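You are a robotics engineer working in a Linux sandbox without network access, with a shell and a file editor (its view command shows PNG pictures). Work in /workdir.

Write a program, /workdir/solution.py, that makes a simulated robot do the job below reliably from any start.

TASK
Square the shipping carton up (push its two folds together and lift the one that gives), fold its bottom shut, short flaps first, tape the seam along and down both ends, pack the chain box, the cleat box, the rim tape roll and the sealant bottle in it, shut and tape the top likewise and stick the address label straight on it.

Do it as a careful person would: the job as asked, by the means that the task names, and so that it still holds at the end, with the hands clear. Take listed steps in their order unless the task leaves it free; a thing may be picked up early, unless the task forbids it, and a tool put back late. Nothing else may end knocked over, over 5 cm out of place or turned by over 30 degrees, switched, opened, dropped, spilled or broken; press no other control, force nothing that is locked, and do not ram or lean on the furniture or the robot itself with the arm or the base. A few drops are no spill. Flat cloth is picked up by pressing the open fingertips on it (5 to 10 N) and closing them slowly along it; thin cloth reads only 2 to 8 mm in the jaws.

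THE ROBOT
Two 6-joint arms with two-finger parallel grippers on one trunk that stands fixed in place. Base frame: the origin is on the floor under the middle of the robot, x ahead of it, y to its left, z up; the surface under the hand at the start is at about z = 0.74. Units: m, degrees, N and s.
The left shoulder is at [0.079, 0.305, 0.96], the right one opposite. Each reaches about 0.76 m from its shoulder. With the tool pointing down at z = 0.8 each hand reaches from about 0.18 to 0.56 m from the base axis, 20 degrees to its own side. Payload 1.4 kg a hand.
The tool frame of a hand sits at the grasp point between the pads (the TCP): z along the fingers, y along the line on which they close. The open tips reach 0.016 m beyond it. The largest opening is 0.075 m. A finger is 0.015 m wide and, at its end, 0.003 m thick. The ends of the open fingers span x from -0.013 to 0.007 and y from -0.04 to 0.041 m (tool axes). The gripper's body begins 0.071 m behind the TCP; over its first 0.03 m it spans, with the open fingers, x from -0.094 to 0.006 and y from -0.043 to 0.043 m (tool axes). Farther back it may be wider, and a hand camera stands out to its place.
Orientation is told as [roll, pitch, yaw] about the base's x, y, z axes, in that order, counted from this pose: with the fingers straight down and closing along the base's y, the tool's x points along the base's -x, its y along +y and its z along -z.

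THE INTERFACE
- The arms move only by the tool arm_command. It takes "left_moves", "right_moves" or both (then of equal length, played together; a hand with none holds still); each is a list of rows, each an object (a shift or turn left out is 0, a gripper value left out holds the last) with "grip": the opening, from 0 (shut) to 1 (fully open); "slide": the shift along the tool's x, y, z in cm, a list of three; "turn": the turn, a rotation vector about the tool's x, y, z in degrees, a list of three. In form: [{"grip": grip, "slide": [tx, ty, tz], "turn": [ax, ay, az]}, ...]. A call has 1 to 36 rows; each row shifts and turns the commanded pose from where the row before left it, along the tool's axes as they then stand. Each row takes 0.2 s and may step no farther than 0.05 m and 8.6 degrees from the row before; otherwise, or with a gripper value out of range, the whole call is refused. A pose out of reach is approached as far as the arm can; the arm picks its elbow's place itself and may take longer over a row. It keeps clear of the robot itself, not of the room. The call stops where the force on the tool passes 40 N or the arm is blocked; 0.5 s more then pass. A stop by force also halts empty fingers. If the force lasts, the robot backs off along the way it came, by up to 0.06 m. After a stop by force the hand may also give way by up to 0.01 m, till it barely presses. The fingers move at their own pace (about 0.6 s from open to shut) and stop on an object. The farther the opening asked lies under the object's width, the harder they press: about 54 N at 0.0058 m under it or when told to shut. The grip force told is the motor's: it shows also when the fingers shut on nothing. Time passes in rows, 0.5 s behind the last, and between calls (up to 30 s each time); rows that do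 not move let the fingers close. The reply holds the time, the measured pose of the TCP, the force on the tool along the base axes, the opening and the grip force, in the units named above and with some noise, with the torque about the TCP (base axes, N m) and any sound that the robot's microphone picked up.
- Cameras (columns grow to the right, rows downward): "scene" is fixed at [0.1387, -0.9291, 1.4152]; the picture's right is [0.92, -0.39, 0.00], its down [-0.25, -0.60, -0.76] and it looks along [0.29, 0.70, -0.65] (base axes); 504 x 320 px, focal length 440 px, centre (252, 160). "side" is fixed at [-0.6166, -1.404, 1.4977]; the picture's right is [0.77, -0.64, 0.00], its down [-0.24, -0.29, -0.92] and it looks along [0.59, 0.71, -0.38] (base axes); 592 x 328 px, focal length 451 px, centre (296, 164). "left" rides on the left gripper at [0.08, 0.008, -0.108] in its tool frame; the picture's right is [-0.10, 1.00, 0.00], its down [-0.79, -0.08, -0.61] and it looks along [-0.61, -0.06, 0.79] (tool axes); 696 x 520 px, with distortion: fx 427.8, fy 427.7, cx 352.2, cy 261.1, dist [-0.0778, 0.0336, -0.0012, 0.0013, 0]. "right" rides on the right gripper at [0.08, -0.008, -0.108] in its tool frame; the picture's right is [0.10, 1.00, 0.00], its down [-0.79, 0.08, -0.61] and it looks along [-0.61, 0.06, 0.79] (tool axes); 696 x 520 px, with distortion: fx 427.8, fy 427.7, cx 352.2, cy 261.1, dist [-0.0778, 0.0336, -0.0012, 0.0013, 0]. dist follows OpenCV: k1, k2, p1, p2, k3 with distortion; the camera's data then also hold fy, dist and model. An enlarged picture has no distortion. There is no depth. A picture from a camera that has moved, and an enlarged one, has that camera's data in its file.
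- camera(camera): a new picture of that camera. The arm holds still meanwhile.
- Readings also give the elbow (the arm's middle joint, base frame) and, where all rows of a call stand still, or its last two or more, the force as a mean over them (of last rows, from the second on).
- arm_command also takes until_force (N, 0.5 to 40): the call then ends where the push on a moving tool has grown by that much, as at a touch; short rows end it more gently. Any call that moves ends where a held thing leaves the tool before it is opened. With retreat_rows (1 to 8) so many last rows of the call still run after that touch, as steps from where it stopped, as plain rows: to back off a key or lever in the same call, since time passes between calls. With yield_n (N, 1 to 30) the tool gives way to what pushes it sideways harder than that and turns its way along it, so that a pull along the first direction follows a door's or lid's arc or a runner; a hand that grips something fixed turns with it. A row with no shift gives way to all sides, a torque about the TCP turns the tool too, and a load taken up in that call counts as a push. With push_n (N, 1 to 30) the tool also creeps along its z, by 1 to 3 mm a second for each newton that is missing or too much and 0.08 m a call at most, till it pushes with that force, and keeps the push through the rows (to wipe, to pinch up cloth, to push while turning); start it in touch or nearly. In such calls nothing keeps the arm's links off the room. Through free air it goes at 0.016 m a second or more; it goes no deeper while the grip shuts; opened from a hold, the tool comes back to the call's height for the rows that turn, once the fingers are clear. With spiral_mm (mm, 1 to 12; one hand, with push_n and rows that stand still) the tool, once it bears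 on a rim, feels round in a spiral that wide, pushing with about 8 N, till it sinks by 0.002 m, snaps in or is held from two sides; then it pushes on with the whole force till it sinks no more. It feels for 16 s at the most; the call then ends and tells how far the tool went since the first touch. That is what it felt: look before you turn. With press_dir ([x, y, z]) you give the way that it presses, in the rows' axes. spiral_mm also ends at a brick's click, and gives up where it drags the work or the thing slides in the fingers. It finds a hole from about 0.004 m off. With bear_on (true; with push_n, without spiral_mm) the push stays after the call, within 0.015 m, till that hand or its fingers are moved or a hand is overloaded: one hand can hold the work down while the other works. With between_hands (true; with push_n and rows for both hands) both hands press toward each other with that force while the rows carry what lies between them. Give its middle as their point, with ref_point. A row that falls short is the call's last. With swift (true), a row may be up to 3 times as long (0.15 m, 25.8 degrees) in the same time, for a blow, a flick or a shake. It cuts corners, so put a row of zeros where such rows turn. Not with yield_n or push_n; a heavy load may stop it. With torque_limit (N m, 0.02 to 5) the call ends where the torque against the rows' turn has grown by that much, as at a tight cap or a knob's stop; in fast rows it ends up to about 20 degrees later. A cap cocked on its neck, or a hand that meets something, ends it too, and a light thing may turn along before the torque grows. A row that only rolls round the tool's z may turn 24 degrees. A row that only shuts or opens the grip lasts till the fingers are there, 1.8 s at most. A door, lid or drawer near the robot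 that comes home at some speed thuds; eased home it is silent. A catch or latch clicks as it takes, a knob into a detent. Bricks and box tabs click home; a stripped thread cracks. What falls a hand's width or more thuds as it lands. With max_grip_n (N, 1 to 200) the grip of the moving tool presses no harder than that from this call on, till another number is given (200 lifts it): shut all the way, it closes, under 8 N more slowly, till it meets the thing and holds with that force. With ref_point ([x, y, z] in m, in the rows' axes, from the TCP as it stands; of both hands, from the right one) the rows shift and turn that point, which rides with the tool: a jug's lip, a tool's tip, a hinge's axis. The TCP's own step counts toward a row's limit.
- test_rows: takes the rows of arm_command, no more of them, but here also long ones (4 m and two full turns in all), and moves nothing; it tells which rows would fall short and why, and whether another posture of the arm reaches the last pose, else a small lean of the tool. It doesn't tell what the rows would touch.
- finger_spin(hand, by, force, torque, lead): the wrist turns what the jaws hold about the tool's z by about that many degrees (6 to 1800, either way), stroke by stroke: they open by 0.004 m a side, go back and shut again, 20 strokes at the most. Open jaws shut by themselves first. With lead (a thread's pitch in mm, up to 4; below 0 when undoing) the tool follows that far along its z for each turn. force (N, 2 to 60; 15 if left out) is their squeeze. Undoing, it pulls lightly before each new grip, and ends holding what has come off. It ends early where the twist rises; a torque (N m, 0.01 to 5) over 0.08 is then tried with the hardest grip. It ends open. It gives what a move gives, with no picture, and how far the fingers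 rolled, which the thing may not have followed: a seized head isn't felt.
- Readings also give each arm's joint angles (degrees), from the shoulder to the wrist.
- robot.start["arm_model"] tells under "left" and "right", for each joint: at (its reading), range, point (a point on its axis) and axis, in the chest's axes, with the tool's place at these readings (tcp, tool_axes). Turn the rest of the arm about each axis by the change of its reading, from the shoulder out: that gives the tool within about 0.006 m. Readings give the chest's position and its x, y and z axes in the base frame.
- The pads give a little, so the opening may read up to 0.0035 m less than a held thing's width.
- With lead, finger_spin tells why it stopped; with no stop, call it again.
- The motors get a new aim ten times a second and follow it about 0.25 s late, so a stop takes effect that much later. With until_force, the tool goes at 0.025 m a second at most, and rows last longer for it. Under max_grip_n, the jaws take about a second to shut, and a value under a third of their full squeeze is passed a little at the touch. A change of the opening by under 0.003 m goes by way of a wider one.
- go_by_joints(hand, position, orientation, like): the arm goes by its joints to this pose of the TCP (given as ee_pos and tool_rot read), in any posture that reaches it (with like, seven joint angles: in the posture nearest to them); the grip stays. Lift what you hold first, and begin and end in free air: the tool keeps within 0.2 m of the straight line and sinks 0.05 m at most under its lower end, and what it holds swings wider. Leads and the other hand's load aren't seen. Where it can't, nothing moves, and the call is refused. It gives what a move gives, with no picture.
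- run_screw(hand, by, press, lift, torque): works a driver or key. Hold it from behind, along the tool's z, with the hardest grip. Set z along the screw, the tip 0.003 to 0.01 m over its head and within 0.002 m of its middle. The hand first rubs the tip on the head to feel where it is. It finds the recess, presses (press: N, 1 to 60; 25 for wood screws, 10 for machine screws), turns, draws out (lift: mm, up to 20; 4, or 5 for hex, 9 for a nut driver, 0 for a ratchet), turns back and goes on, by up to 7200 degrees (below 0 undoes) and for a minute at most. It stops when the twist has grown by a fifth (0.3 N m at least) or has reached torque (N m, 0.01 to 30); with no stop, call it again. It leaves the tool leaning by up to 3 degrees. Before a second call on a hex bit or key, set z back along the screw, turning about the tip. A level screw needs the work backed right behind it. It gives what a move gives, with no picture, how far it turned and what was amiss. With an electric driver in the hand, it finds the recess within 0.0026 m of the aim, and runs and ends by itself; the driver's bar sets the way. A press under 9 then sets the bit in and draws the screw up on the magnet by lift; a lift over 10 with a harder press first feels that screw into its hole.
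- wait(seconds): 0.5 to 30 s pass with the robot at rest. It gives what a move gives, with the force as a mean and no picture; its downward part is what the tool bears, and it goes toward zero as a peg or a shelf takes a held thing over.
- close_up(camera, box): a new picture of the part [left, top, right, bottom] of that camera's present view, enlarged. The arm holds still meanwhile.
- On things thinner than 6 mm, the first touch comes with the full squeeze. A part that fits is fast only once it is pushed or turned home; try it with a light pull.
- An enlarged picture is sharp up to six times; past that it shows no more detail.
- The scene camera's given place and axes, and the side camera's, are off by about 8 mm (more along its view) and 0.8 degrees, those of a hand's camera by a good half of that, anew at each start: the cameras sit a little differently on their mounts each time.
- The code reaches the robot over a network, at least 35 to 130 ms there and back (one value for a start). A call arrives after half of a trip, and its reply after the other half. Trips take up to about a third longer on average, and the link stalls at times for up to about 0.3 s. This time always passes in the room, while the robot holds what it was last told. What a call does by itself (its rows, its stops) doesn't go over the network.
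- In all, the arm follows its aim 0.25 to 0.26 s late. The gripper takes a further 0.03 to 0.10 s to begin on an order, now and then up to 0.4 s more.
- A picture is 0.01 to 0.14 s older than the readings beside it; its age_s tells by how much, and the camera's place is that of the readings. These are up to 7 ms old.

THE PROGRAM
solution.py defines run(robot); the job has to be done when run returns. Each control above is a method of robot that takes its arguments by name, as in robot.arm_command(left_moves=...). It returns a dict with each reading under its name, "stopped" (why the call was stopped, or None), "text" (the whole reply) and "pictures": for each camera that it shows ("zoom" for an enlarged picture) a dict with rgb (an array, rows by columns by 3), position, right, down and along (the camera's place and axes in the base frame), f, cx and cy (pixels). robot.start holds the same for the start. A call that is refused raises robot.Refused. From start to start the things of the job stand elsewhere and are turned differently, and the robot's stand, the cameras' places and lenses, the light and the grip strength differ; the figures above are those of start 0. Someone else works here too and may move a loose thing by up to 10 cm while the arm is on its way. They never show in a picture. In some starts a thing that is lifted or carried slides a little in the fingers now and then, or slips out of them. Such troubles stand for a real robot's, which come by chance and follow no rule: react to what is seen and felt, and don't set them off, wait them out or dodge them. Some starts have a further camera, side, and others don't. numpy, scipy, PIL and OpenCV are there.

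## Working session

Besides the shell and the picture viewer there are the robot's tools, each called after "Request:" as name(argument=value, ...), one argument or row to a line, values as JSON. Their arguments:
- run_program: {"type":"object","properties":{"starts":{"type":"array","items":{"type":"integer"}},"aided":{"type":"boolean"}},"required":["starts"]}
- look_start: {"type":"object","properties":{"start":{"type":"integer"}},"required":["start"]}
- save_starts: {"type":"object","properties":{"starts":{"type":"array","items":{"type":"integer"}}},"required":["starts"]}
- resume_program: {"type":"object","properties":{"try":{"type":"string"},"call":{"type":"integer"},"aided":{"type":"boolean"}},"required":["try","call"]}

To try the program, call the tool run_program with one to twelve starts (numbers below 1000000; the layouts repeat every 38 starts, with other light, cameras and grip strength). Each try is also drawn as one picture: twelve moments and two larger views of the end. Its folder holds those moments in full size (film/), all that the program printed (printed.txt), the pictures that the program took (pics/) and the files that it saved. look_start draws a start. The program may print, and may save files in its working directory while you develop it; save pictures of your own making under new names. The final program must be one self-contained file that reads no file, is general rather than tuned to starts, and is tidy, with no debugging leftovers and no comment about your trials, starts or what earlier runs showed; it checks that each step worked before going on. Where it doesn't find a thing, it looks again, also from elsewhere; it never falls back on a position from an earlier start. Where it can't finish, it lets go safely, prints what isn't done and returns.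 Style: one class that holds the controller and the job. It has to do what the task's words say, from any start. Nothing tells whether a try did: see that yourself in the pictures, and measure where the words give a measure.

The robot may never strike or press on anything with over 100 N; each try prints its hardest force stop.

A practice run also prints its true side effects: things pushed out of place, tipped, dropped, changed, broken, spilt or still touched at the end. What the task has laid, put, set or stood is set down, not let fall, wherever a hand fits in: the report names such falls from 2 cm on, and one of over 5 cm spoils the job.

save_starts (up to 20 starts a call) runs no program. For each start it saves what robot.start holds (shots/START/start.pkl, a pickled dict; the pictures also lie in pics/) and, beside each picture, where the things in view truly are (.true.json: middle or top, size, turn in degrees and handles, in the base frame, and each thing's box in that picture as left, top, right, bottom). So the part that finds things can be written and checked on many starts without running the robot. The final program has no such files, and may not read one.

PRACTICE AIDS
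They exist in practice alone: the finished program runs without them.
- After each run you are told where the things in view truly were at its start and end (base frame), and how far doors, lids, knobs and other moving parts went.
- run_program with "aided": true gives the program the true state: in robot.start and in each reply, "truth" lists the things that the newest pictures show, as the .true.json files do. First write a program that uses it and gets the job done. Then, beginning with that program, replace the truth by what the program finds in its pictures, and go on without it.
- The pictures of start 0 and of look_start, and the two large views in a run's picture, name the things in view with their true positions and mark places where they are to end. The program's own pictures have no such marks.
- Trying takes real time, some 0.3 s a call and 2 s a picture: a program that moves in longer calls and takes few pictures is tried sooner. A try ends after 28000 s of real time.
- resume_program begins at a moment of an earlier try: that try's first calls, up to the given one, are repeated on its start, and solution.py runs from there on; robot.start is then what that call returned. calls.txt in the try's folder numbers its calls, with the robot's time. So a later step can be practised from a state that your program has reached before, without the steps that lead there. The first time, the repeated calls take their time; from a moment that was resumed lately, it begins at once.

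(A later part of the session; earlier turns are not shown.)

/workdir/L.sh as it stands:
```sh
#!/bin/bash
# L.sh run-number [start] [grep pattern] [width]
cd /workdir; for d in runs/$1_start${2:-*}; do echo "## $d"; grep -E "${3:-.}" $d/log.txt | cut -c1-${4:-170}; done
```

Request:
run_program(
  starts=[9,12,29,23,36,15],
  aided=true,
)

```text
start 9: the program ran to its end; ended at 676 s after 296 calls; force stops 0; side effects: none; picture: runs/067_start9/film.png
truly, at the start (base frame, m): shipping carton middle [0.48, -0.177, 0.742], turned -104.0 degrees; chain box middle [0.375, 0.105, 0.754], turned 80.0 degrees; shipping carton inside top [0.434, -0.166, 0.818], turned -104.0 degrees; cleat box middle [0.484, 0.169, 0.753], turned -144.0 degrees; rim tape roll middle [0.448, -0.016, 0.753], turned 89.0 degrees; sealant bottle middle [0.326, -0.065, 0.777], turned 171.0 degrees; address label middle [0.541, 0.026, 0.815], turned -76.0 degrees; shipping carton back bottom flap middle [0.354, -0.3, 0.751], turned to 0.0 degrees (shut 90.0, open 0.0); shipping carton front bottom flap middle [0.391, -0.155, 0.742], turned to 0.0 degrees (shut 90.0, open 0.0); shipping carton left bottom flap middle [0.403, -0.126, 0.748], turned to 0.0 degrees (shut 90.0, open 0.0); shipping carton right bottom flap middle [0.35, -0.33, 0.744], turned to -0.0 degrees (shut 90.0, open 0.0); shipping carton back wall middle [0.442, -0.322, 0.751], turned to 178.0 degrees (shut 90.0, open 0.0); shipping carton left wall middle [0.487, -0.148, 0.748], turned to 2.0 degrees (shut 90.0, open 0.0); shipping carton right wall middle [0.435, -0.352, 0.744], turned to 2.0 degrees (shut 90.0, open 0.0); pad pin middle [0.465, 0.298, 0.766], turned 14.0 degrees; shipping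 carton back top flap middle [0.531, -0.345, 0.751], turned to 0.0 degrees (shut 90.0, open 0.0)
truly, at the end (base frame, m): shipping carton middle [0.351, -0.198, 0.869], turned -40.0 degrees; chain box middle [0.379, 0.158, 0.754], turned 90.0 degrees; shipping carton inside top [0.4, -0.139, 0.916], turned -40.0 degrees; cleat box middle [0.484, 0.169, 0.753], turned -144.0 degrees; rim tape roll middle [0.359, 0.276, 0.753], turned 134.0 degrees; sealant bottle middle [0.339, 0.378, 0.777], turned -114.0 degrees; address label middle [0.541, 0.026, 0.815], turned -76.0 degrees
truly, parts that move: shipping carton back bottom flap turns from 90 (shut) to 0 (open) degrees: 0 at the start, -23.2 to 90.4 on the way, 53.2 at the end; shipping carton front bottom flap turns from 90 (shut) to 0 (open) degrees: 0 at the start, -1.5 to 0.2 on the way, -1.2 at the end; shipping carton left bottom flap turns from 90 (shut) to 0 (open) degrees: 0 at the start, 0 to 152.9 on the way, 92.4 at the end; shipping carton right bottom flap turns from 90 (shut) to 0 (open) degrees: -0 at the start, -0 to 151.1 on the way, 91.1 at the end; shipping carton back wall turns from 90 (shut) to 0 (open) degrees: 178 at the start, 45 to 178 on the way, 89.9 at the end; shipping carton left wall turns from 90 (shut) to 0 (open) degrees: 2 at the start, 2 to 135 on the way, 90.1 at the end; shipping carton right wall turns from 90 (shut) to 0 (open) degrees: 2 at the start, 2 to 135 on the way, 90.1 at the end; shipping carton back top flap turns from 90 (shut) to 0 (open) degrees: 0 at the start, 0 to 0.9 on the way, 0.8 at the end

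start 12: the program ran to its end; ended at 667 s after 292 calls; force stops 0; side effects: none; picture: runs/067_start12/film.png
truly, at the start (base frame, m): shipping carton middle [0.417, -0.301, 0.742], turned -84.0 degrees; chain box middle [0.334, 0.182, 0.754], turned 92.0 degrees; shipping carton inside top [0.37, -0.306, 0.818], turned -84.0 degrees; cleat box middle [0.397, -0.022, 0.753], turned 18.0 degrees; rim tape roll middle [0.539, -0.018, 0.753], turned 39.0 degrees; sealant bottle middle [0.406, -0.135, 0.777], turned -2.0 degrees; address label middle [0.478, 0.15, 0.815], turned -118.0 degrees; pad pin middle [0.415, 0.298, 0.766], turned 14.0 degrees; shipping carton left bottom flap middle [0.326, -0.281, 0.748], turned to 0.0 degrees (shut 90.0, open 0.0); transport wedge middle [0.485, 0.294, 0.779], turned -90.0 degrees; shipping carton front bottom flap middle [0.326, -0.311, 0.742], turned to 0.0 degrees (shut 90.0, open 0.0); pin board middle [0.45, 0.295, 0.754], turned -90.0 degrees; shipping carton left wall middle [0.413, -0.271, 0.748], turned to 2.0 degrees (shut 90.0, open 0.0); pad board middle [0.45, 0.565, 0.752], turned -90.0 degrees; shipping carton back bottom flap middle [0.342, -0.46, 0.751], turned to 0.0 degrees (shut 90.0, open 0.0); shipping carton left top flap middle [0.5, -0.262, 0.748], turned to 0.0 degrees (shut 90.0, open 0.0)
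truly, at the end (base frame, m): shipping carton middle [0.356, -0.197, 0.869], turned -43.0 degrees; chain box middle [0.334, 0.182, 0.754], turned 92.0 degrees; shipping carton inside top [0.408, -0.142, 0.916], turned -43.0 degrees; cleat box middle [0.284, 0.038, 0.753], turned -150.0 degrees; rim tape roll middle [0.57, 0.004, 0.753], turned 22.0 degrees; sealant bottle middle [0.588, -0.281, 0.777], turned -31.0 degrees; address label middle [0.478, 0.15, 0.815], turned -118.0 degrees
truly, parts that move: shipping carton left bottom flap turns from 90 (shut) to 0 (open) degrees: 0 at the start, 0 to 153.8 on the way, 92.8 at the end; shipping carton front bottom flap turns from 90 (shut) to 0 (open) degrees: 0 at the start, 0 to 0.2 on the way, 0.2 at the end; shipping carton left wall turns from 90 (shut) to 0 (open) degrees: 2 at the start, 2 to 135 on the way, 91 at the end; shipping carton back bottom flap turns from 90 (shut) to 0 (open) degrees: 0 at the start, -22 to 90.4 on the way, 53.1 at the end; shipping carton left top flap turns from 90 (shut) to 0 (open) degrees: 0 at the start, 0 to 0 on the way, 0 at the end; shipping carton front top flap turns from 90 (shut) to 0 (open) degrees: 0 at the start, -0.6 to 2.1 on the way, 1.3 at the end; shipping carton back wall turns from 90 (shut) to 0 (open) degrees: 178 at the start, 45 to 178 on the way, 89 at the end; shipping carton right bottom flap turns from 90 (shut) to 0 (open) degrees: -0 at the start, -0 to 152 on the way, 91.7 at the end

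start 29: the program ran to its end; ended at 668 s after 308 calls; force stops 0; side effects: none; picture: runs/067_start29/film.png
truly, at the start (base frame, m): shipping carton middle [0.492, -0.177, 0.742], turned -74.0 degrees; chain box middle [0.492, 0.205, 0.754], turned 108.0 degrees; shipping carton inside top [0.447, -0.19, 0.818], turned -74.0 degrees; cleat box middle [0.515, 0.052, 0.753], turned -18.0 degrees; rim tape roll middle [0.652, -0.03, 0.753], turned -148.0 degrees; sealant bottle middle [0.466, -0.021, 0.777], turned 73.0 degrees; address label middle [0.705, 0.097, 0.815], turned -58.0 degrees; shipping carton left bottom flap middle [0.4, -0.172, 0.748], turned to 0.0 degrees (shut 90.0, open 0.0); shipping carton front bottom flap middle [0.405, -0.202, 0.742], turned to 0.0 degrees (shut 90.0, open 0.0); shipping carton left wall middle [0.484, -0.148, 0.748], turned to 2.0 degrees (shut 90.0, open 0.0); pad pin middle [0.515, 0.349, 0.766], turned 14.0 degrees; shipping carton back bottom flap middle [0.447, -0.346, 0.751], turned to 0.0 degrees (shut 90.0, open 0.0); shipping carton left top flap middle [0.568, -0.123, 0.748], turned to 0.0 degrees (shut 90.0, open 0.0); pin board middle [0.55, 0.345, 0.754], turned -90.0 degrees; shipping carton front top flap middle [0.58, -0.151, 0.742], turned to 0.0 degrees (shut 90.0, open 0.0); transport wedge middle [0.585, 0.344, 0.779], turned -90.0 degrees
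truly, at the end (base frame, m): shipping carton middle [0.351, -0.183, 0.869], turned -39.0 degrees; chain box middle [0.504, 0.26, 0.754], turned 111.0 degrees; shipping carton inside top [0.399, -0.123, 0.916], turned -39.0 degrees; cleat box middle [0.587, 0.23, 0.753], turned -92.0 degrees; rim tape roll middle [0.652, -0.03, 0.753], turned -148.0 degrees; sealant bottle middle [0.408, 0.249, 0.757], turned 1.0 degrees; address label middle [0.705, 0.097, 0.815], turned -58.0 degrees
truly, parts that move: shipping carton left bottom flap turns from 90 (shut) to 0 (open) degrees: 0 at the start, 0 to 154.4 on the way, 93.3 at the end; shipping carton front bottom flap turns from 90 (shut) to 0 (open) degrees: 0 at the start, -7.4 to 0.5 on the way, -1.3 at the end; shipping carton left wall turns from 90 (shut) to 0 (open) degrees: 2 at the start, 2 to 135 on the way, 88 at the end; shipping carton back bottom flap turns from 90 (shut) to 0 (open) degrees: 0 at the start, -21.7 to 90.4 on the way, 53.2 at the end; shipping carton left top flap turns from 90 (shut) to 0 (open) degrees: 0 at the start, 0 to 1.3 on the way, 1.2 at the end; shipping carton front top flap turns from 90 (shut) to 0 (open) degrees: 0 at the start, -0.4 to 1.2 on the way, 1 at the end; shipping carton right bottom flap turns from 90 (shut) to 0 (open) degrees: -0 at the start, -0 to 152.2 on the way, 91.9 at the end; shipping carton back wall turns from 90 (shut) to 0 (open) degrees: 178 at the start, 45 to 178 on the way, 92 at the end

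start 23: the program ran to its end; ended at 663 s after 278 calls; force stops 0; side effects: none; picture: runs/067_start23/film.png
truly, at the start (base frame, m): shipping carton middle [0.465, -0.115, 0.742], turned -90.0 degrees; chain box middle [0.407, 0.277, 0.754], turned 17.0 degrees; shipping carton inside top [0.418, -0.115, 0.818], turned -90.0 degrees; cleat box middle [0.291, 0.105, 0.753], turned 88.0 degrees; rim tape roll middle [0.548, 0.022, 0.753], turned -80.0 degrees; sealant bottle middle [0.297, -0.045, 0.777], turned -79.0 degrees; address label middle [0.54, 0.16, 0.815], turned -90.0 degrees; shipping carton left bottom flap middle [0.378, -0.085, 0.748], turned to 0.0 degrees (shut 90.0, open 0.0); shipping carton front bottom flap middle [0.374, -0.115, 0.742], turned to 0.0 degrees (shut 90.0, open 0.0); pad pin middle [0.415, 0.399, 0.766], turned 14.0 degrees; shipping carton back bottom flap middle [0.374, -0.265, 0.751], turned to 0.0 degrees (shut 90.0, open 0.0); shipping carton left wall middle [0.465, -0.085, 0.748], turned to 2.0 degrees (shut 90.0, open 0.0); transport wedge middle [0.485, 0.394, 0.779], turned -90.0 degrees; pin board middle [0.45, 0.395, 0.754], turned -90.0 degrees; shipping carton back wall middle [0.465, -0.265, 0.751], turned to 178.0 degrees (shut 90.0, open 0.0); shipping carton right wall middle [0.465, -0.295, 0.744], turned to 2.0 degrees (shut 90.0, open 0.0)
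truly, at the end (base frame, m): shipping carton middle [0.373, -0.094, 0.869], turned -82.0 degrees; chain box middle [0.407, 0.277, 0.754], turned 17.0 degrees; shipping carton inside top [0.449, -0.083, 0.916], turned -82.0 degrees; cleat box middle [0.291, 0.105, 0.753], turned 88.0 degrees; rim tape roll middle [0.286, 0.225, 0.753], turned -141.0 degrees; sealant bottle middle [0.404, 0.164, 0.777], turned -49.0 degrees; address label middle [0.54, 0.16, 0.815], turned -90.0 degrees
truly, parts that move: shipping carton left bottom flap turns from 90 (shut) to 0 (open) degrees: 0 at the start, 0 to 154.1 on the way, 93.2 at the end; shipping carton front bottom flap turns from 90 (shut) to 0 (open) degrees: 0 at the start, -1.5 to 0.9 on the way, 0.8 at the end; shipping carton back bottom flap turns from 90 (shut) to 0 (open) degrees: 0 at the start, -22 to 11.1 on the way, -1.5 at the end; shipping carton left wall turns from 90 (shut) to 0 (open) degrees: 2 at the start, 2 to 135 on the way, 87.5 at the end; shipping carton back wall turns from 90 (shut) to 0 (open) degrees: 178 at the start, 45 to 178 on the way, 92.5 at the end; shipping carton right wall turns from 90 (shut) to 0 (open) degrees: 2 at the start, 2 to 135 on the way, 87.5 at the end; shipping carton left top flap turns from 90 (shut) to 0 (open) degrees: 0 at the start, 0 to 0 on the way, -0 at the end; shipping carton front top flap turns from 90 (shut) to 0 (open) degrees: 0 at the start, 0 to 1.4 on the way, 0.7 at the end

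start 36: the program ran to its end; ended at 692 s after 287 calls; force stops 0; side effects: none; picture: runs/067_start36/film.png
truly, at the start (base frame, m): shipping carton middle [0.522, -0.125, 0.742], turned -87.0 degrees; chain box middle [0.368, 0.184, 0.754], turned -144.0 degrees; shipping carton inside top [0.475, -0.127, 0.818], turned -87.0 degrees; cleat box middle [0.484, 0.143, 0.753], turned 64.0 degrees; rim tape roll middle [0.338, 0.025, 0.753], turned -63.0 degrees; sealant bottle middle [0.397, 0.342, 0.777], turned 136.0 degrees; address label middle [0.59, 0.21, 0.815], turned -90.0 degrees; shipping carton left bottom flap middle [0.433, -0.099, 0.748], turned to 0.0 degrees (shut 90.0, open 0.0); pad pin middle [0.465, 0.448, 0.766], turned 14.0 degrees; shipping carton front bottom flap middle [0.431, -0.129, 0.742], turned to 0.0 degrees (shut 90.0, open 0.0); pin board middle [0.5, 0.445, 0.754], turned -90.0 degrees; transport wedge middle [0.535, 0.444, 0.779], turned -90.0 degrees; shipping carton left wall middle [0.521, -0.095, 0.748], turned to 2.0 degrees (shut 90.0, open 0.0); shipping carton back bottom flap middle [0.437, -0.279, 0.751], turned to 0.0 degrees (shut 90.0, open 0.0); shipping carton right bottom flap middle [0.443, -0.308, 0.744], turned to -0.0 degrees (shut 90.0, open 0.0); shipping carton back wall middle [0.529, -0.275, 0.751], turned to 178.0 degrees (shut 90.0, open 0.0)
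truly, at the end (base frame, m): shipping carton middle [0.347, -0.213, 0.869], turned -40.0 degrees; chain box middle [0.368, 0.184, 0.754], turned -144.0 degrees; shipping carton inside top [0.397, -0.155, 0.916], turned -40.0 degrees; cleat box middle [0.484, 0.143, 0.753], turned 64.0 degrees; rim tape roll middle [0.473, 0.263, 0.753], turned 147.0 degrees; sealant bottle middle [0.397, 0.342, 0.777], turned 136.0 degrees; address label middle [0.59, 0.21, 0.815], turned -90.0 degrees; shipping carton left bottom flap middle [0.346, -0.114, 0.917], turned to 92.3 degrees (shut 90.0, open 0.0); shipping carton back bottom flap middle [0.431, -0.123, 0.945], turned to 53.3 degrees (shut 90.0, open 0.0); shipping carton front bottom flap middle [0.367, -0.19, 0.945], turned to 53.1 degrees (shut 90.0, open 0.0); shipping carton left wall middle [0.317, -0.088, 0.869], turned to 87.4 degrees (shut 90.0, open 0.0); shipping carton back wall middle [0.451, -0.1, 0.869], turned to 92.6 degrees (shut 90.0, open 0.0); shipping carton right bottom flap middle [0.453, -0.2, 0.917], turned to 91.3 degrees (shut 90.0, open 0.0); shipping carton left top flap middle [0.317, -0.088, 0.782], turned to -0.0 degrees (shut 90.0, open 0.0); shipping carton right wall middle [0.481, -0.225, 0.869], turned to 87.4 degrees (shut 90.0, open 0.0); shipping carton front top flap middle [0.348, -0.213, 0.778], turned to 1.8 degrees (shut 90.0, open 0.0)
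truly, parts that move: shipping carton left bottom flap turns from 90 (shut) to 0 (open) degrees: 0 at the start, 0 to 153 on the way, 92.3 at the end; shipping carton front bottom flap turns from 90 (shut) to 0 (open) degrees: 0 at the start, -3.4 to 90.4 on the way, 53.1 at the end; shipping carton left wall turns from 90 (shut) to 0 (open) degrees: 2 at the start, 2 to 135 on the way, 87.4 at the end; shipping carton back bottom flap turns from 90 (shut) to 0 (open) degrees: 0 at the start, -22.4 to 90.4 on the way, 53.3 at the end; shipping carton right bottom flap turns from 90 (shut) to 0 (open) degrees: -0 at the start, -0 to 151.5 on the way, 91.3 at the end; shipping carton back wall turns from 90 (shut) to 0 (open) degrees: 178 at the start, 45 to 178 on the way, 92.6 at the end; shipping carton left top flap turns from 90 (shut) to 0 (open) degrees: 0 at the start, 0 to 0 on the way, -0 at the end; shipping carton right wall turns from 90 (shut) to 0 (open) degrees: 2 at the start, 2 to 135 on the way, 87.4 at the end

start 15: the program ran to its end; ended at 843 s after 373 calls; force stops 0; side effects: none; picture: runs/067_start15/film.png
truly, at the start (base frame, m): shipping carton middle [0.473, -0.178, 0.742], turned -61.0 degrees; chain box middle [0.462, 0.095, 0.754], turned 161.0 degrees; shipping carton inside top [0.432, -0.201, 0.818], turned -61.0 degrees; cleat box middle [0.535, 0.202, 0.753], turned 124.0 degrees; rim tape roll middle [0.592, 0.025, 0.753], turned -159.0 degrees; sealant bottle middle [0.426, 0.014, 0.777], turned -99.0 degrees; address label middle [0.69, 0.113, 0.815], turned -87.0 degrees; shipping carton left bottom flap middle [0.382, -0.194, 0.748], turned to 0.0 degrees (shut 90.0, open 0.0); shipping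 carton front bottom flap middle [0.394, -0.223, 0.742], turned to 0.0 degrees (shut 90.0, open 0.0); shipping carton left wall middle [0.459, -0.152, 0.748], turned to 2.0 degrees (shut 90.0, open 0.0); pad pin middle [0.515, 0.349, 0.766], turned 14.0 degrees; shipping carton left top flap middle [0.535, -0.109, 0.748], turned to 0.0 degrees (shut 90.0, open 0.0); shipping carton back bottom flap middle [0.467, -0.353, 0.751], turned to 0.0 degrees (shut 90.0, open 0.0); shipping carton front top flap middle [0.553, -0.133, 0.742], turned to 0.0 degrees (shut 90.0, open 0.0); pin board middle [0.55, 0.345, 0.754], turned -90.0 degrees; transport wedge middle [0.585, 0.344, 0.779], turned -90.0 degrees
truly, at the end (base frame, m): shipping carton middle [0.475, 0.043, 0.928], turned -29.0 degrees; chain box middle [0.468, 0.194, 0.754], turned 173.0 degrees; shipping carton inside top [0.519, 0.085, 0.861], turned -29.0 degrees; cleat box middle [0.547, 0.213, 0.753], turned 112.0 degrees; rim tape roll middle [0.592, 0.025, 0.753], turned -159.0 degrees; sealant bottle middle [0.436, 0.24, 0.777], turned -51.0 degrees; address label middle [0.69, 0.113, 0.815], turned -87.0 degrees
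truly, parts that move: shipping carton left bottom flap turns from 90 (shut) to 0 (open) degrees: 0 at the start, 0 to 153 on the way, 91.7 at the end; shipping carton front bottom flap turns from 90 (shut) to 0 (open) degrees: 0 at the start, -5.6 to 2.1 on the way, -0.2 at the end; shipping carton left wall turns from 90 (shut) to 0 (open) degrees: 2 at the start, 2 to 135 on the way, 87.4 at the end; shipping carton left top flap turns from 90 (shut) to 0 (open) degrees: 0 at the start, 0 to 2.4 on the way, 1.2 at the end; shipping carton back bottom flap turns from 90 (shut) to 0 (open) degrees: 0 at the start, -22.7 to 9.1 on the way, 1.3 at the end; shipping carton front top flap turns from 90 (shut) to 0 (open) degrees: 0 at the start, 0 to 0.9 on the way, 0.6 at the end; shipping carton back wall turns from 90 (shut) to 0 (open) degrees: 178 at the start, 45 to 178 on the way, 92.6 at the end; shipping carton right bottom flap turns from 90 (shut) to 0 (open) degrees: -0 at the start, -0 to 151.8 on the way, 91.2 at the end
```

```bash
cd /workdir && ./L.sh 067 '*' '^==|TROUBLE|Trying|MISSED|finished|Error|LET_GO|Not done|gave' 150
```

```text
## runs/067_start12
== 0 look over the table [call 0, t 0, real 0, cpu 1]
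== 1 make room [call 38, t 112, real 137, cpu 32]
== 2 square the carton up [call 113, t 287, real 251, cpu 42]
== 3 stand it on its head [call 178, t 410, real 367, cpu 48]
== 4 fold the short bottom flaps [call 197, t 455, real 415, cpu 50]
== 5 fold the long bottom flaps [call 226, t 516, real 475, cpu 53]
   !! TROUBLE ['fold_long_flaps:1212', 'fold:1179', 'move:493', 'command:499']
Trying to fold the long bottom flaps: the arms stopped: stopped in row 1 (left hand): the arm was blocked (hand on something outside); the commanded p
   !! TROUBLE ['fold_long_flaps:1212', 'fold:1188']
Trying to fold the long bottom flaps: a flap does not give
gave up
finished t 667 real 613 cpu 64
## runs/067_start15
== 0 look over the table [call 0, t 0, real 0, cpu 1]
== 1 make room [call 39, t 106, real 130, cpu 31]
== 2 square the carton up [call 90, t 219, real 204, cpu 38]
   !! TROUBLE ['square:1101', 'open_up:1075']
Trying to square the carton up: the carton does not open
== 3 stand it on its head [call 220, t 488, real 450, cpu 51]
== 4 fold the short bottom flaps [call 239, t 533, real 495, cpu 52]
== 5 fold the long bottom flaps [call 278, t 610, real 577, cpu 55]
== 6 tape the bottom [call 317, t 689, real 639, cpu 57]
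   [323] MISSED carton 4v 0.42/493 u0.6 [495 -71 742] 164 [4 3 89 89 53 55] err [-1 -18 -68] 1.2
   [328] MISSED carton 6v 0.24/712 u0.9 [498 -64 741] 159 [0 -4 89 89 52 56] err [57 -31 -59] 7.7
   [334] MISSED carton 10v 0.17/1010 u0.7 [505 -46 741] 161 [1 -5 89 89 52 54] err [61 -11 -59] 10.3
   [339] MISSED carton 12v 0.14/1278 u0.9 [463 -10 742] 150 [0 -3 89 89 51 50] err [33 18 -58] -0.7
   !! TROUBLE ['tape:1430', 'look_at_carton:973', 'look_for:885']
Trying to tape the bottom: the carton is not to be found
   [352] MISSED carton 4v 0.14/356 u2.0 [454 -8 742] 156 [-1 -2 89 89 49 53] err [15 23 -58] 5.5
   [356] MISSED carton 6v 0.30/598 u0.8 [465 -2 742] 142 [2 2 89 89 49 52] err [45 16 -58] -9.4
   [362] MISSED carton 10v 0.18/993 u0.5 [474 11 742] 153 [2 1 89 89 49 55] err [41 38 -58] 2.3
   [366] MISSED carton 12v 0.16/1184 u0.6 [476 11 742] 153 [2 1 89 89 50 55] err [42 38 -58] 2.4
   !! TROUBLE ['tape:1430', 'look_at_carton:973', 'look_for:885']
Trying to tape the bottom: the carton is not to be found
gave up
finished t 843 real 758 cpu 68
## runs/067_start23
== 0 look over the table [call 0, t 0, real 0, cpu 1]
== 1 make room [call 41, t 121, real 148, cpu 34]
== 2 square the carton up [call 85, t 230, real 222, cpu 41]
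== 3 stand it on its head [call 132, t 321, real 293, cpu 45]
== 4 fold the short bottom flaps [call 151, t 365, real 337, cpu 47]
== 5 fold the long bottom flaps [call 181, t 432, real 408, cpu 49]
== 6 tape the bottom [call 221, t 513, real 486, cpu 51]
   [227] MISSED carton 4v 0.36/469 u0.4 [441 -92 740] 98 [1 0 89 89 53 53] err [3 -2 -1] -0.4
   [231] MISSED carton 6v 0.35/694 u0.3 [441 -90 740] 98 [2 -1 89 89 53 49] err [2 1 -1] 0.1
   [237] MISSED carton 10v 0.39/1089 u0.2 [441 -89 739] 98 [3 -1 89 89 55 50] err [2 2 -2] 0.4
   [241] MISSED carton 12v 0.43/1349 u0.2 [441 -89 739] 98 [2 -1 89 89 55 51] err [3 1 -2] 0.3
   !! TROUBLE ['tape:1430', 'look_at_carton:973', 'look_for:885']
Trying to tape the bottom: the carton is not to be found
   [255] MISSED carton 4v 0.46/420 u0.4 [440 -87 740] 98 [3 0 89 89 53 53] err [1 5 -1] -0.1
   [259] MISSED carton 6v 0.48/698 u0.3 [441 -89 740] 98 [2 0 89 89 53 52] err [2 1 -1] 0.3
   [266] MISSED carton 10v 0.47/1118 u0.2 [441 -88 739] 99 [1 -2 89 89 54 51] err [3 0 -2] 0.5
   [271] MISSED carton 12v 0.49/1362 u0.2 [441 -89 739] 98 [1 -1 88 89 54 52] err [3 1 -2] 0.1
   !! TROUBLE ['tape:1430', 'look_at_carton:973', 'look_for:885']
Trying to tape the bottom: the carton is not to be found
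gave up
finished t 662 real 617 cpu 63
## runs/067_start29
== 0 look over the table [call 0, t 0, real 0, cpu 1]
== 1 make room [call 38, t 107, real 134, cpu 33]
== 2 square the carton up [call 90, t 227, real 208, cpu 38]
== 3 stand it on its head [call 191, t 419, real 387, cpu 48]
== 4 fold the short bottom flaps [call 209, t 453, real 429, cpu 49]
== 5 fold the long bottom flaps [call 244, t 519, real 494, cpu 53]
   !! TROUBLE ['fold_long_flaps:1212', 'fold:1188']
Trying to fold the long bottom flaps: a flap does not give
   !! TROUBLE ['fold_long_flaps:1212', 'fold:1188']
Trying to fold the long bottom flaps: a flap does not give
gave up
finished t 668 real 616 cpu 61
## runs/067_start36
== 0 look over the table [call 0, t 0, real 0, cpu 1]
== 1 make room [call 42, t 130, real 135, cpu 31]
== 2 square the carton up [call 67, t 205, real 180, cpu 35]
== 3 stand it on its head [call 133, t 330, real 272, cpu 41]
== 4 fold the short bottom flaps [call 152, t 366, real 308, cpu 42]
== 5 fold the long bottom flaps [call 183, t 431, real 370, cpu 45]
   !! TROUBLE ['fold_long_flaps:1212', 'fold:1188']
Trying to fold the long bottom flaps: a flap does not give
== 6 tape the bottom [call 255, t 591, real 517, cpu 51]
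   !! TROUBLE ['tape:1434', 'hold_down:1402']
Trying to tape the bottom: the long flaps do not lie flat
   !! LET_GO the left arm finds no clear way ['let_go:1542', 'rest:619', 'travel:605', 'route:598']
KeyError: 'tape gun'
finished t 692 real 651 cpu 85
## runs/067_start9
== 0 look over the table [call 0, t 0, real 0, cpu 1]
== 1 make room [call 38, t 103, real 127, cpu 32]
   !! TROUBLE ['clear:1324', 'set_aside:1306', 'carry:1258', 'glance:892']
Trying to make room: the chain box is not where it was
== 2 square the carton up [call 122, t 296, real 261, cpu 47]
== 3 stand it on its head [call 182, t 418, real 375, cpu 53]
== 4 fold the short bottom flaps [call 201, t 464, real 423, cpu 55]
== 5 fold the long bottom flaps [call 232, t 529, real 491, cpu 57]
   !! TROUBLE ['fold_long_flaps:1212', 'fold:1188']
Trying to fold the long bottom flaps: a flap does not give
   !! TROUBLE ['fold_long_flaps:1212', 'fold:1188']
Trying to fold the long bottom flaps: a flap does not give
gave up
finished t 676 real 625 cpu 69
```

```bash
cd /workdir && sed -n '/== 4/,$p' runs/067_start9/log.txt | cut -c1-220; sed -n '/== 5/,$p' runs/067_start36/log.txt | cut -c1-200
```

```text
== 4 fold the short bottom flaps [call 201, t 464, real 423, cpu 55]
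   [208] found carton 4v 0.91/383 u0.6 [400 -156 740] 136 [2 0 -1 1 1 -4] err [4 -2 -1] -0.2
   [216] check_unmoved carton 4v 0.84/378 u0.4 [400 -157 740] 136 [2 0 -2 -1 1 -3] err [4 -3 -1] -0.4
        bB=-1 fB=-2 lB=93 rB=91 lT=-0 rT=-0 bW=92 lW=88 rW=88 ([341, -208, 869], -45.0, 90)
== 5 fold the long bottom flaps [call 232, t 529, real 491, cpu 57]
   [239] found carton 4v 0.82/451 u0.3 [399 -154 739] 135 [2 -2 89 89 1 -3] err [4 0 -2] 0.3
   !! TROUBLE ['fold_long_flaps:1212', 'fold:1188']
   [257] at |l [414 -141 936] e[0 -2 9] a1 F[0 -1 -13] w0 |r [344 -212 909] e[0 -1 0] a0 F[1 1 -1] w0 
        bB=90 fB=-1 lB=93 rB=91 bT=1 fT=1 bW=93 lW=87 rW=87 ([344, -209, 869], -45.0, 90)
Trying to fold the long bottom flaps: a flap does not give
   [271] found carton 4v 0.62/393 u0.5 [397 -151 740] 135 [-2 -2 89 89 1 -1] err [3 0 -1] -0.6
   !! TROUBLE ['fold_long_flaps:1212', 'fold:1188']
   [289] at |l [412 -136 935] e[-1 -1 8] a1 F[0 -1 -10] w0 |r [343 -208 911] e[1 -1 2] a0 F[1 1 -1] w0 
        bB=90 fB=-1 lB=92 rB=91 bT=1 fT=1 bW=92 lW=88 rW=88 ([353, -201, 869], -41.0, 90)
Trying to fold the long bottom flaps: a flap does not give
gave up
finished t 676 real 625 cpu 69
== 5 fold the long bottom flaps [call 183, t 431, real 370, cpu 45]
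   [189] found carton 4v 0.91/528 u0.3 [398 -155 739] 136 [3 0 89 89 -3 -1] err [3 -1 -2] 0.8
   !! TROUBLE ['fold_long_flaps:1212', 'fold:1188']
   [209] at |l [412 -146 934] e[0 -5 7] a1 F[0 0 -11] w0 |r [342 -212 910] e[0 1 1] a0 F[0 0 0] w0 
        bB=90 fB=-1 lB=93 rB=92 bT=2 fT=1 bW=93 lW=87 rW=87 ([346, -206, 869], -45.0, 90)
Trying to fold the long bottom flaps: a flap does not give
   [223] found carton 4v 0.61/498 u0.4 [393 -149 740] 137 [2 1 89 88 -2 -1] err [3 -1 -1] -0.5
        bB=53 fB=53 lB=92 rB=91 bT=0 fT=1 bW=93 lW=87 rW=87 ([343, -204, 869], -41.0, 90)
== 6 tape the bottom [call 255, t 591, real 517, cpu 51]
   [261] found carton 4v 0.87/529 u0.3 [390 -149 740] 140 [3 1 89 88 54 54] err [2 -1 -1] 1.0
   [267] found tape gun 3v 0.98/251 u0.4 [502 -476 769] 10  err [1 1 0] 0.2
   [269] glance tape gun 1v 1.00/101 u0.6 [503 -476 769] 10  err [2 1 0] 0.2
   [276] hold_down:1399 |l [341 -108 997] e[1 1 0] a0 F[0 0 0] w53 
   [277] hold_down:1400 |l [337 -113 935] e[-3 -4 13] a1 F[3 -2 -17] w52 
   !! TROUBLE ['tape:1434', 'hold_down:1402']
   [277] at |l [337 -113 935] e[-3 -4 13] a1 F[3 -2 -17] w52 |r [638 -429 870] e[1 -1 1] a0 F[0 0 0] w22 
        bB=90 fB=90 lB=92 rB=91 fT=2 lT=-0 bW=93 lW=87 ([342, -205, 869], -41.0, 90)
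Trying to tape the bottom: the long flaps do not lie flat
   !! LET_GO the left arm finds no clear way ['let_go:1542', 'rest:619', 'travel:605', 'route:598']
   resync right None
   [287] found carton 4v 0.92/586 u0.3 [393 -158 740] 140 [3 0 89 88 56 54] err [2 -1 -1] 0.3
Traceback (most recent call last):
  File "/workdir/dev.py", line 53, in run
    try: super().run()
         ~~~~~~~~~~~^^
  File "/workdir/job.py", line 1576, in run
    while steps and self.attempt(*steps[0]):
                    ~~~~~~~~~~~~^^^^^^^^^^^
  File "/workdir/dev.py", line 46, in attempt
    ok=super().attempt(title,wrapped); s.angles(); s.index+=1
  File "/workdir/job.py", line 1566, in attempt
    step()
    ~~~~^^
  File "/workdir/dev.py", line 44, in wrapped
    try: step()
         ~~~~^^
  File "/workdir/job.py", line 1433, in tape
    self.take_gun()
    ~~~~~~~~~~~~~^^
  File "/workdir/job.py", line 1356, in take_gun
    lying = self.look_for('tape gun')
  File "/workdir/job.py", line 871, in look_for
    guesses, views = guesses or [self.things[name]], []
                                 ~~~~~~~~~~~^^^^^^
KeyError: 'tape gun'

finished t 692 real 651 cpu 85
```

```bash
cd /workdir && sed -n '/== 3/,/== 6/p' runs/067_start23/log.txt | cut -c1-220; sed -n '/== 2/,/== 6/p' runs/067_start15/log.txt | grep -v open_up: | cut -c1-200;  sed -n '/== 5/,$p' runs/067_start12/log.txt | cut -c1-420; ls runs/067_start23/film; sed -n '178,225p' runs/067_start23/calls.txt | cut -c1-150
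```

```text
== 3 stand it on its head [call 132, t 321, real 293, cpu 45]
   [138] found carton 4v 0.90/507 u0.3 [600 -104 817] 89 [-1 0 -1 0 -1 2] err [1 1 -1] -0.2
   [146] check_unmoved carton 4v 0.91/285 u0.7 [601 -104 817] 89 [-1 -1 0 -1 -3 3] err [2 1 -1] -0.3
        bB=1 fB=0 lB=0 bT=1 fT=1 lT=0 bW=92 lW=88 rW=88 ([350, -199, 869], -45.0, 90)
== 4 fold the short bottom flaps [call 151, t 365, real 337, cpu 47]
   [157] found carton 4v 0.94/378 u0.3 [399 -152 741] 134 [2 -1 1 -1 2 2] err [3 0 0] -1.2
   [165] check_unmoved carton 4v 0.90/323 u0.5 [399 -154 741] 133 [1 -1 -1 -2 1 2] err [3 -1 0] -1.9
        bB=-1 fB=-2 lB=93 rB=92 lT=-0 rT=-0 bW=93 lW=87 rW=87 ([348, -198, 869], -46.0, 90)
== 5 fold the long bottom flaps [call 181, t 432, real 408, cpu 49]
   [187] found carton 4v 0.89/456 u0.3 [398 -151 740] 133 [1 -1 89 89 -1 0] err [4 1 -1] -1.3
   resync left None
   resync left None
        bB=1 fB=1 lB=93 rB=92 bT=3 fT=1 bW=93 lW=87 rW=87 ([380, -140, 892], -64.0, 98)
== 6 tape the bottom [call 221, t 513, real 486, cpu 51]
== 2 square the carton up [call 90, t 219, real 204, cpu 38]
   [96] found flat carton 4v 0.83/685 u0.2 [468 -180 741] -61  err [1 1 -1] 0.2
   [98] nudge:1024 |r [597 -411 776] e[0 0 2] a1 F[0 0 -1] w0 
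   [99] nudge:1025 |r [598 -412 748] e[1 -1 4] a0 F[0 0 -1] w0 
   [100] nudge:1026 |r [598 -411 745] e[1 0 2] a0 F[0 0 -1] w0 
   [101] nudge:1027 |r [564 -359 766] e[-4 0 -8] a1 F[0 0 1] w0 
   [107] found flat carton 4v 0.98/724 u0.2 [445 -132 740] -63  err [0 1 -2] 0.4
   [113] check_unmoved flat carton 4v 0.80/355 u0.4 [444 -133 740] -63  err [0 0 -2] 0.2
   [131] at |l [394 -26 745] e[1 7 0] a1 F[5 -9 -6] w0 |r [557 -347 754] e[-3 7 0] a2 F[-3 6 1] w0 
        bB=0 fB=0 lB=0 rB=-0 lT=0 rT=-0 bW=178 lW=2 rW=2 ([449, -119, 743], -63.0, 1)
Trying to square the carton up: the carton does not open
   [145] found flat carton 4v 0.83/570 u0.2 [441 -121 741] -63  err [-1 -1 -1] -0.3
   [151] check_unmoved flat carton 4v 0.83/388 u0.4 [441 -120 741] -63  err [-2 1 -1] -0.2
   [188] found flat carton 4v 0.90/546 u0.2 [361 3 741] -89  err [1 -1 -1] -0.0
   [195] check_unmoved flat carton 4v 0.86/431 u0.3 [361 3 740] -89  err [1 -1 -2] -0.1
   [220] found flat carton 4v 0.89/729 u0.2 [381 34 740] -93  err [0 0 -2] 0.2
        bB=0 fB=0 lB=-0 rB=-0 bT=-0 lT=1 bW=88 lW=92 rW=92 ([386, 37, 742], -93.0, 0)
== 3 stand it on its head [call 220, t 488, real 450, cpu 51]
   [226] found carton 4v 0.92/524 u0.3 [510 29 819] 87 [-2 0 -1 -2 1 -2] err [2 1 0] -0.4
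   [233] check_unmoved carton 4v 0.81/306 u0.8 [510 30 819] 86 [-2 0 0 -2 0 -3] err [2 2 0] -0.5
        bB=1 fB=0 lB=-0 rB=-0 bT=0 rT=-0 bW=99 lW=81 rW=81 ([346, -193, 869], -45.0, 90)
== 4 fold the short bottom flaps [call 239, t 533, real 495, cpu 52]
   [247] found carton 4v 0.89/505 u0.3 [404 -153 742] 135 [8 -2 -1 -1 6 0] err [4 -2 1] -0.0
   [255] check_unmoved carton 4v 0.86/366 u0.4 [403 -151 742] 134 [8 -2 -1 -1 5 2] err [1 1 1] -1.3
        bB=-2 fB=-1 lB=93 rB=92 lT=1 rT=-0 bW=92 lW=88 rW=88 ([354, -199, 869], -46.0, 90)
== 5 fold the long bottom flaps [call 278, t 610, real 577, cpu 55]
   [284] found carton 4v 0.81/512 u0.4 [406 -151 742] 134 [2 -2 89 89 0 0] err [2 0 1] 0.5
   resync left None
        bB=1 fB=2 lB=93 rB=92 bT=3 fT=1 bW=93 lW=87 rW=87 ([438, -172, 896], -40.0, 101)
== 6 tape the bottom [call 317, t 689, real 639, cpu 57]
== 5 fold the long bottom flaps [call 226, t 516, real 475, cpu 53]
   [232] found carton 4v 0.84/432 u0.3 [399 -154 739] 135 [1 -1 89 89 0 1] err [6 1 -2] -0.8
   !! TROUBLE ['fold_long_flaps:1212', 'fold:1179', 'move:493', 'command:499']
   [252] at |l [419 -152 944] e[0 0 0] a0 F[0 0 -3] w0 |r [342 -210 908] e[0 0 0] a0 F[1 1 -1] w0 
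        bB=79 fB=0 lB=93 rB=92 bT=2 fT=1 bW=93 lW=87 rW=87 ([349, -206, 869], -45.0, 90)
Trying to fold the long bottom flaps: the arms stopped: stopped in row 1 (left hand): the arm was blocked (hand on something outside); the commanded pose is now the measured one
   resync left None
   resync right None
   [267] found carton 4v 0.61/556 u0.3 [397 -154 740] 134 [1 -2 88 89 3 1] err [4 2 -1] -0.8
   !! TROUBLE ['fold_long_flaps:1212', 'fold:1188']
   [285] at |l [415 -142 935] e[2 -4 8] a2 F[0 0 -9] w0 |r [341 -208 910] e[1 1 1] a0 F[0 0 0] w0 
        bB=90 fB=0 lB=93 rB=92 bT=1 fT=2 bW=93 lW=87 rW=87 ([357, -200, 869], -44.0, 90)
Trying to fold the long bottom flaps: a flap does not give
gave up
finished t 667 real 613 cpu 64
00_0s.png
01_35s.png
02_59s.png
03_100s.png
04_164s.png
05_193s.png
06_246s.png
07_291s.png
08_372s.png
09_464s.png
10_545s.png
11_663s.png
178 418.3 s arm_command
179 419.3 s arm_command
180 428.9 s wait
181 431.6 s arm_command
182 434.4 s arm_command
183 434.5 s camera
184 439.7 s arm_command
185 439.8 s camera
186 440.0 s close_up
187 440.1 s close_up
188 448.5 s arm_command
189 451.3 s arm_command
190 454.8 s arm_command
191 455.6 s go_by_joints
192 462.7 s arm_command
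193 464.0 s arm_command
194 465.0 s arm_command
195 466.2 s arm_command
196 467.2 s arm_command
197 468.3 s arm_command
198 469.3 s arm_command
199 470.3 s arm_command
200 471.4 s arm_command
201 472.4 s arm_command
202 473.4 s arm_command
203 483.1 s wait
204 485.1 s arm_command
205 486.0 s arm_command
206 487.7 s arm_command
207 489.4 s arm_command
208 490.2 s go_by_joints
209 491.5 s arm_command
210 492.6 s arm_command
211 493.6 s arm_command
212 494.7 s arm_command
213 495.7 s arm_command
214 496.8 s arm_command
215 497.8 s arm_command
216 498.9 s arm_command
217 500.0 s arm_command
218 501.0 s arm_command
219 510.7 s wait
220 512.5 s arm_command
221 513.4 s arm_command
222 516.3 s arm_command
223 516.4 s camera
224 518.9 s arm_command
225 519.1 s camera
```

View /workdir/runs/067_start15/film.png

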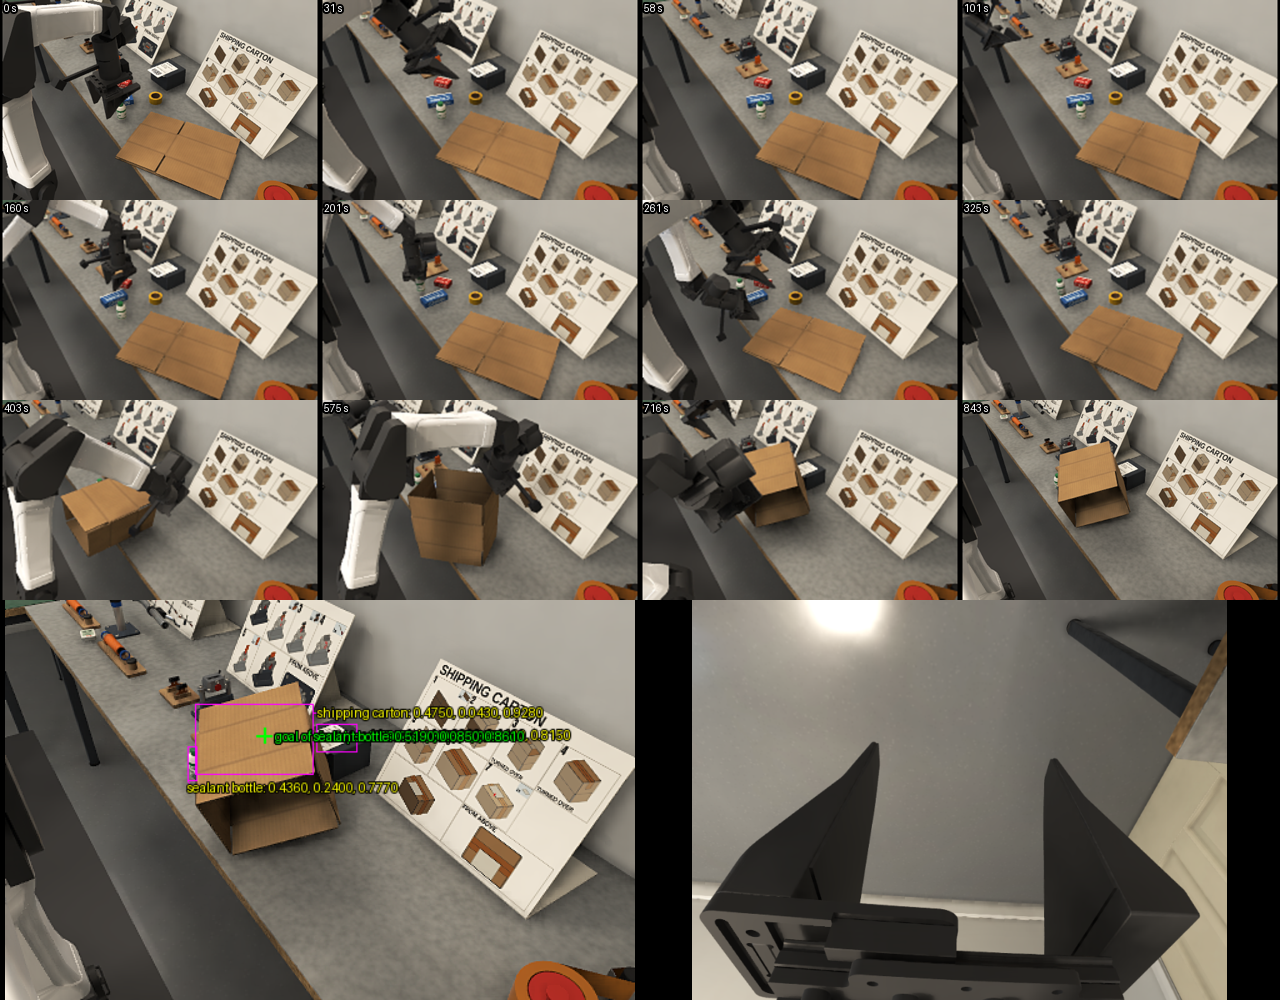

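```bash
cd /workdir && cat off.py && ls runs/067_start23 && ls runs/067_start23/pics | tail -30 | tr '\n' ' '
```

```text
"""offline helpers"""
import sys,pickle,time,json,glob; sys.path.insert(0,'/workdir'); sys.path.insert(0,'/workdir/tmp')
from job import *
from lay import things
np.set_printoptions(precision=4,suppress=True,linewidth=200)
def fake(start): return Packer(SimpleNamespace(start=start))
def draw(P,view,items,scale=1,cmap=None):
    im=view.rgb[...,::-1].copy() if cmap is None else np.dstack([(colour_map(view,cmap)*255).astype(np.uint8)]*3)
    for c in cv2.findContours(255-view.free,cv2.RETR_LIST,cv2.CHAIN_APPROX_NONE)[0]: cv2.polylines(im,[c],True,(255,255,0),1)
    for name,pose in items:
        pl=P.camera_place(view); cs,parts=solids(name,pose); r=render(view.free.shape,pixels(view,pl,cs),cs,parts,pl[0])
        for c in cv2.findContours((r==2).astype(np.uint8),cv2.RETR_LIST,cv2.CHAIN_APPROX_NONE)[0]: cv2.polylines(im,[c],True,(255,0,255),1)
        for p in P.sight(name,pose,view,.004,P.obstacles(name)).at: cv2.circle(im,tuple(np.round(p).astype(int)),1,(0,255,0),-1)
    return cv2.resize(im,None,fx=scale,fy=scale,interpolation=cv2.INTER_AREA)
def sheet(ims,cols,out='/workdir/tmp/m.png'):
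    h=max(i.shape[0] for i in ims); w=max(i.shape[1] for i in ims); S=np.zeros((h*-(-len(ims)//cols),w*cols,3),np.uint8)
    for k,i in enumerate(ims): S[k//cols*h:k//cols*h+i.shape[0],k%cols*w:k%cols*w+i.shape[1]]=i
    cv2.imwrite(out,S)
def loads(path):
    out=[]
    with open(path,'rb') as f:
        while True:
            try: out.append(pickle.load(f))
            except EOFError: return out
class Rec:
    """a run's finds and views, offline"""
    def __init__(s,run):
        s.d=f'/workdir/runs/{run}'; s.finds=loads(s.d+'/finds.pkl'); s.metas=loads(s.d+'/views.pkl'); st=int(run.split('start')[1])
        try: s.start=pickle.load(open(s.d+'/start.pkl','rb'))
        except FileNotFoundError: s.start=pickle.load(open(f'/workdir/shots/{st}/start.pkl','rb'))
        s.P=fake(s.start); files=sorted(glob.glob(f'{s.d}/pics/*.png'),key=lambda f:int(f.split('/')[-1].split('_')[0])); files=[f for f in files if '/000_' not in f]
        s.metas=[m for k,m in enumerate(s.metas) if sum(o[0]==m[0] for o in s.metas)==1]; s.files=files
    def view(s,n,cam):
        P=s.P
        if n==0: P.reading=s.start; return P.view_of(cam,s.start['pictures'][cam])
        k=[k for k,m in enumerate(s.metas) if m[0]==n and m[1]==cam][0]; _,_,meta,P.reading=s.metas[k]
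        f=sorted(glob.glob(f'{s.d}/pics/*.png'),key=lambda f:int(f.split('/')[-1].split('_')[0]))[k-len(s.metas)]
        return P.view_of(cam,dict(meta,rgb=cv2.imread(f)[...,::-1].copy()))
    def pick(s,name=None,n=None,k=0):
        f=[f for f in s.finds if name in(None,f['name']) and n in(None,f['n'])][k]; P=s.P
        P.errors=dict(f['errors']); P.mount=dict(f['mount']); P.things={k:v.copy() for k,v in f['things'].items()}; P.fixtures=f['fixtures']
        f['v']=[s.view(*v) for v in f['views']]
        return f
def crop(P,view,name,pose,size=220,cmap=None,pad=1.5,lines=True):
    pl=P.camera_place(view); cs,parts=solids(name,pose); sp=pixels(view,pl,cs); H,W=view.free.shape
    c=(sp.max(0)+sp.min(0))/2; half=max(np.ptp(sp,axis=0).max()/2*pad,12)
    if not(0<c[0]<W and 0<c[1]<H): return None
    k=size/2/half; M=np.array([[k,0,size/2-k*c[0]],[0,k,size/2-k*c[1]]])
    src=view.rgb[...,::-1].copy() if cmap is None else np.dstack([(colour_map(view,cmap)*255).astype(np.uint8)]*3)
    im=cv2.warpAffine(src,M,(size,size),flags=cv2.INTER_LINEAR); T=lambda p:p@M[:,:2].T+M[:,2]
    if lines:
        r=render((size,size),T(sp),cs,parts,pl[0])
        for q in cv2.findContours((r==2).astype(np.uint8),cv2.RETR_LIST,cv2.CHAIN_APPROX_NONE)[0]: cv2.polylines(im,[q],True,(255,0,255),1)
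        s=P.sight(name,pose,view,.004,P.obstacles(name))
        for p in (T(s.at) if len(s.at) else []): cv2.circle(im,tuple(np.round(p).astype(int)),1,(0,255,0),-1)
        cv2.putText(im,'%d/%d'%(len(s.at),s.visible),(2,12),0,.45,(0,255,255),1)
    return im
def tpose(f,name):
    t=f['truth'][{'tape gun':'red tape gun'}.get(name,name)]; return np.r_[t['centre'],t['yaw'],0,0]
bare.png
calls.txt
film
film.png
finds.pkl
log.txt
pics
printed.txt
solution.py
start.pkl
state0.pkl
state1.pkl
state2.pkl
state3.pkl
state4.pkl
state5.pkl
state6.pkl
views.pkl
272_zoom.json 272_zoom.png 275_left.json 275_left.png 277_right.json 277_right.png 288_left.json 288_left.png 290_right.json 290_right.png 291_zoom.json 291_zoom.png 292_zoom.json 292_zoom.png 294_left.json 294_left.png 296_right.json 296_right.png 298_left.json 298_left.png 302_right.json 302_right.png 303_zoom.json 303_zoom.png 304_zoom.json 304_zoom.png 307_left.json 307_left.png 309_right.json 309_right.png 
```

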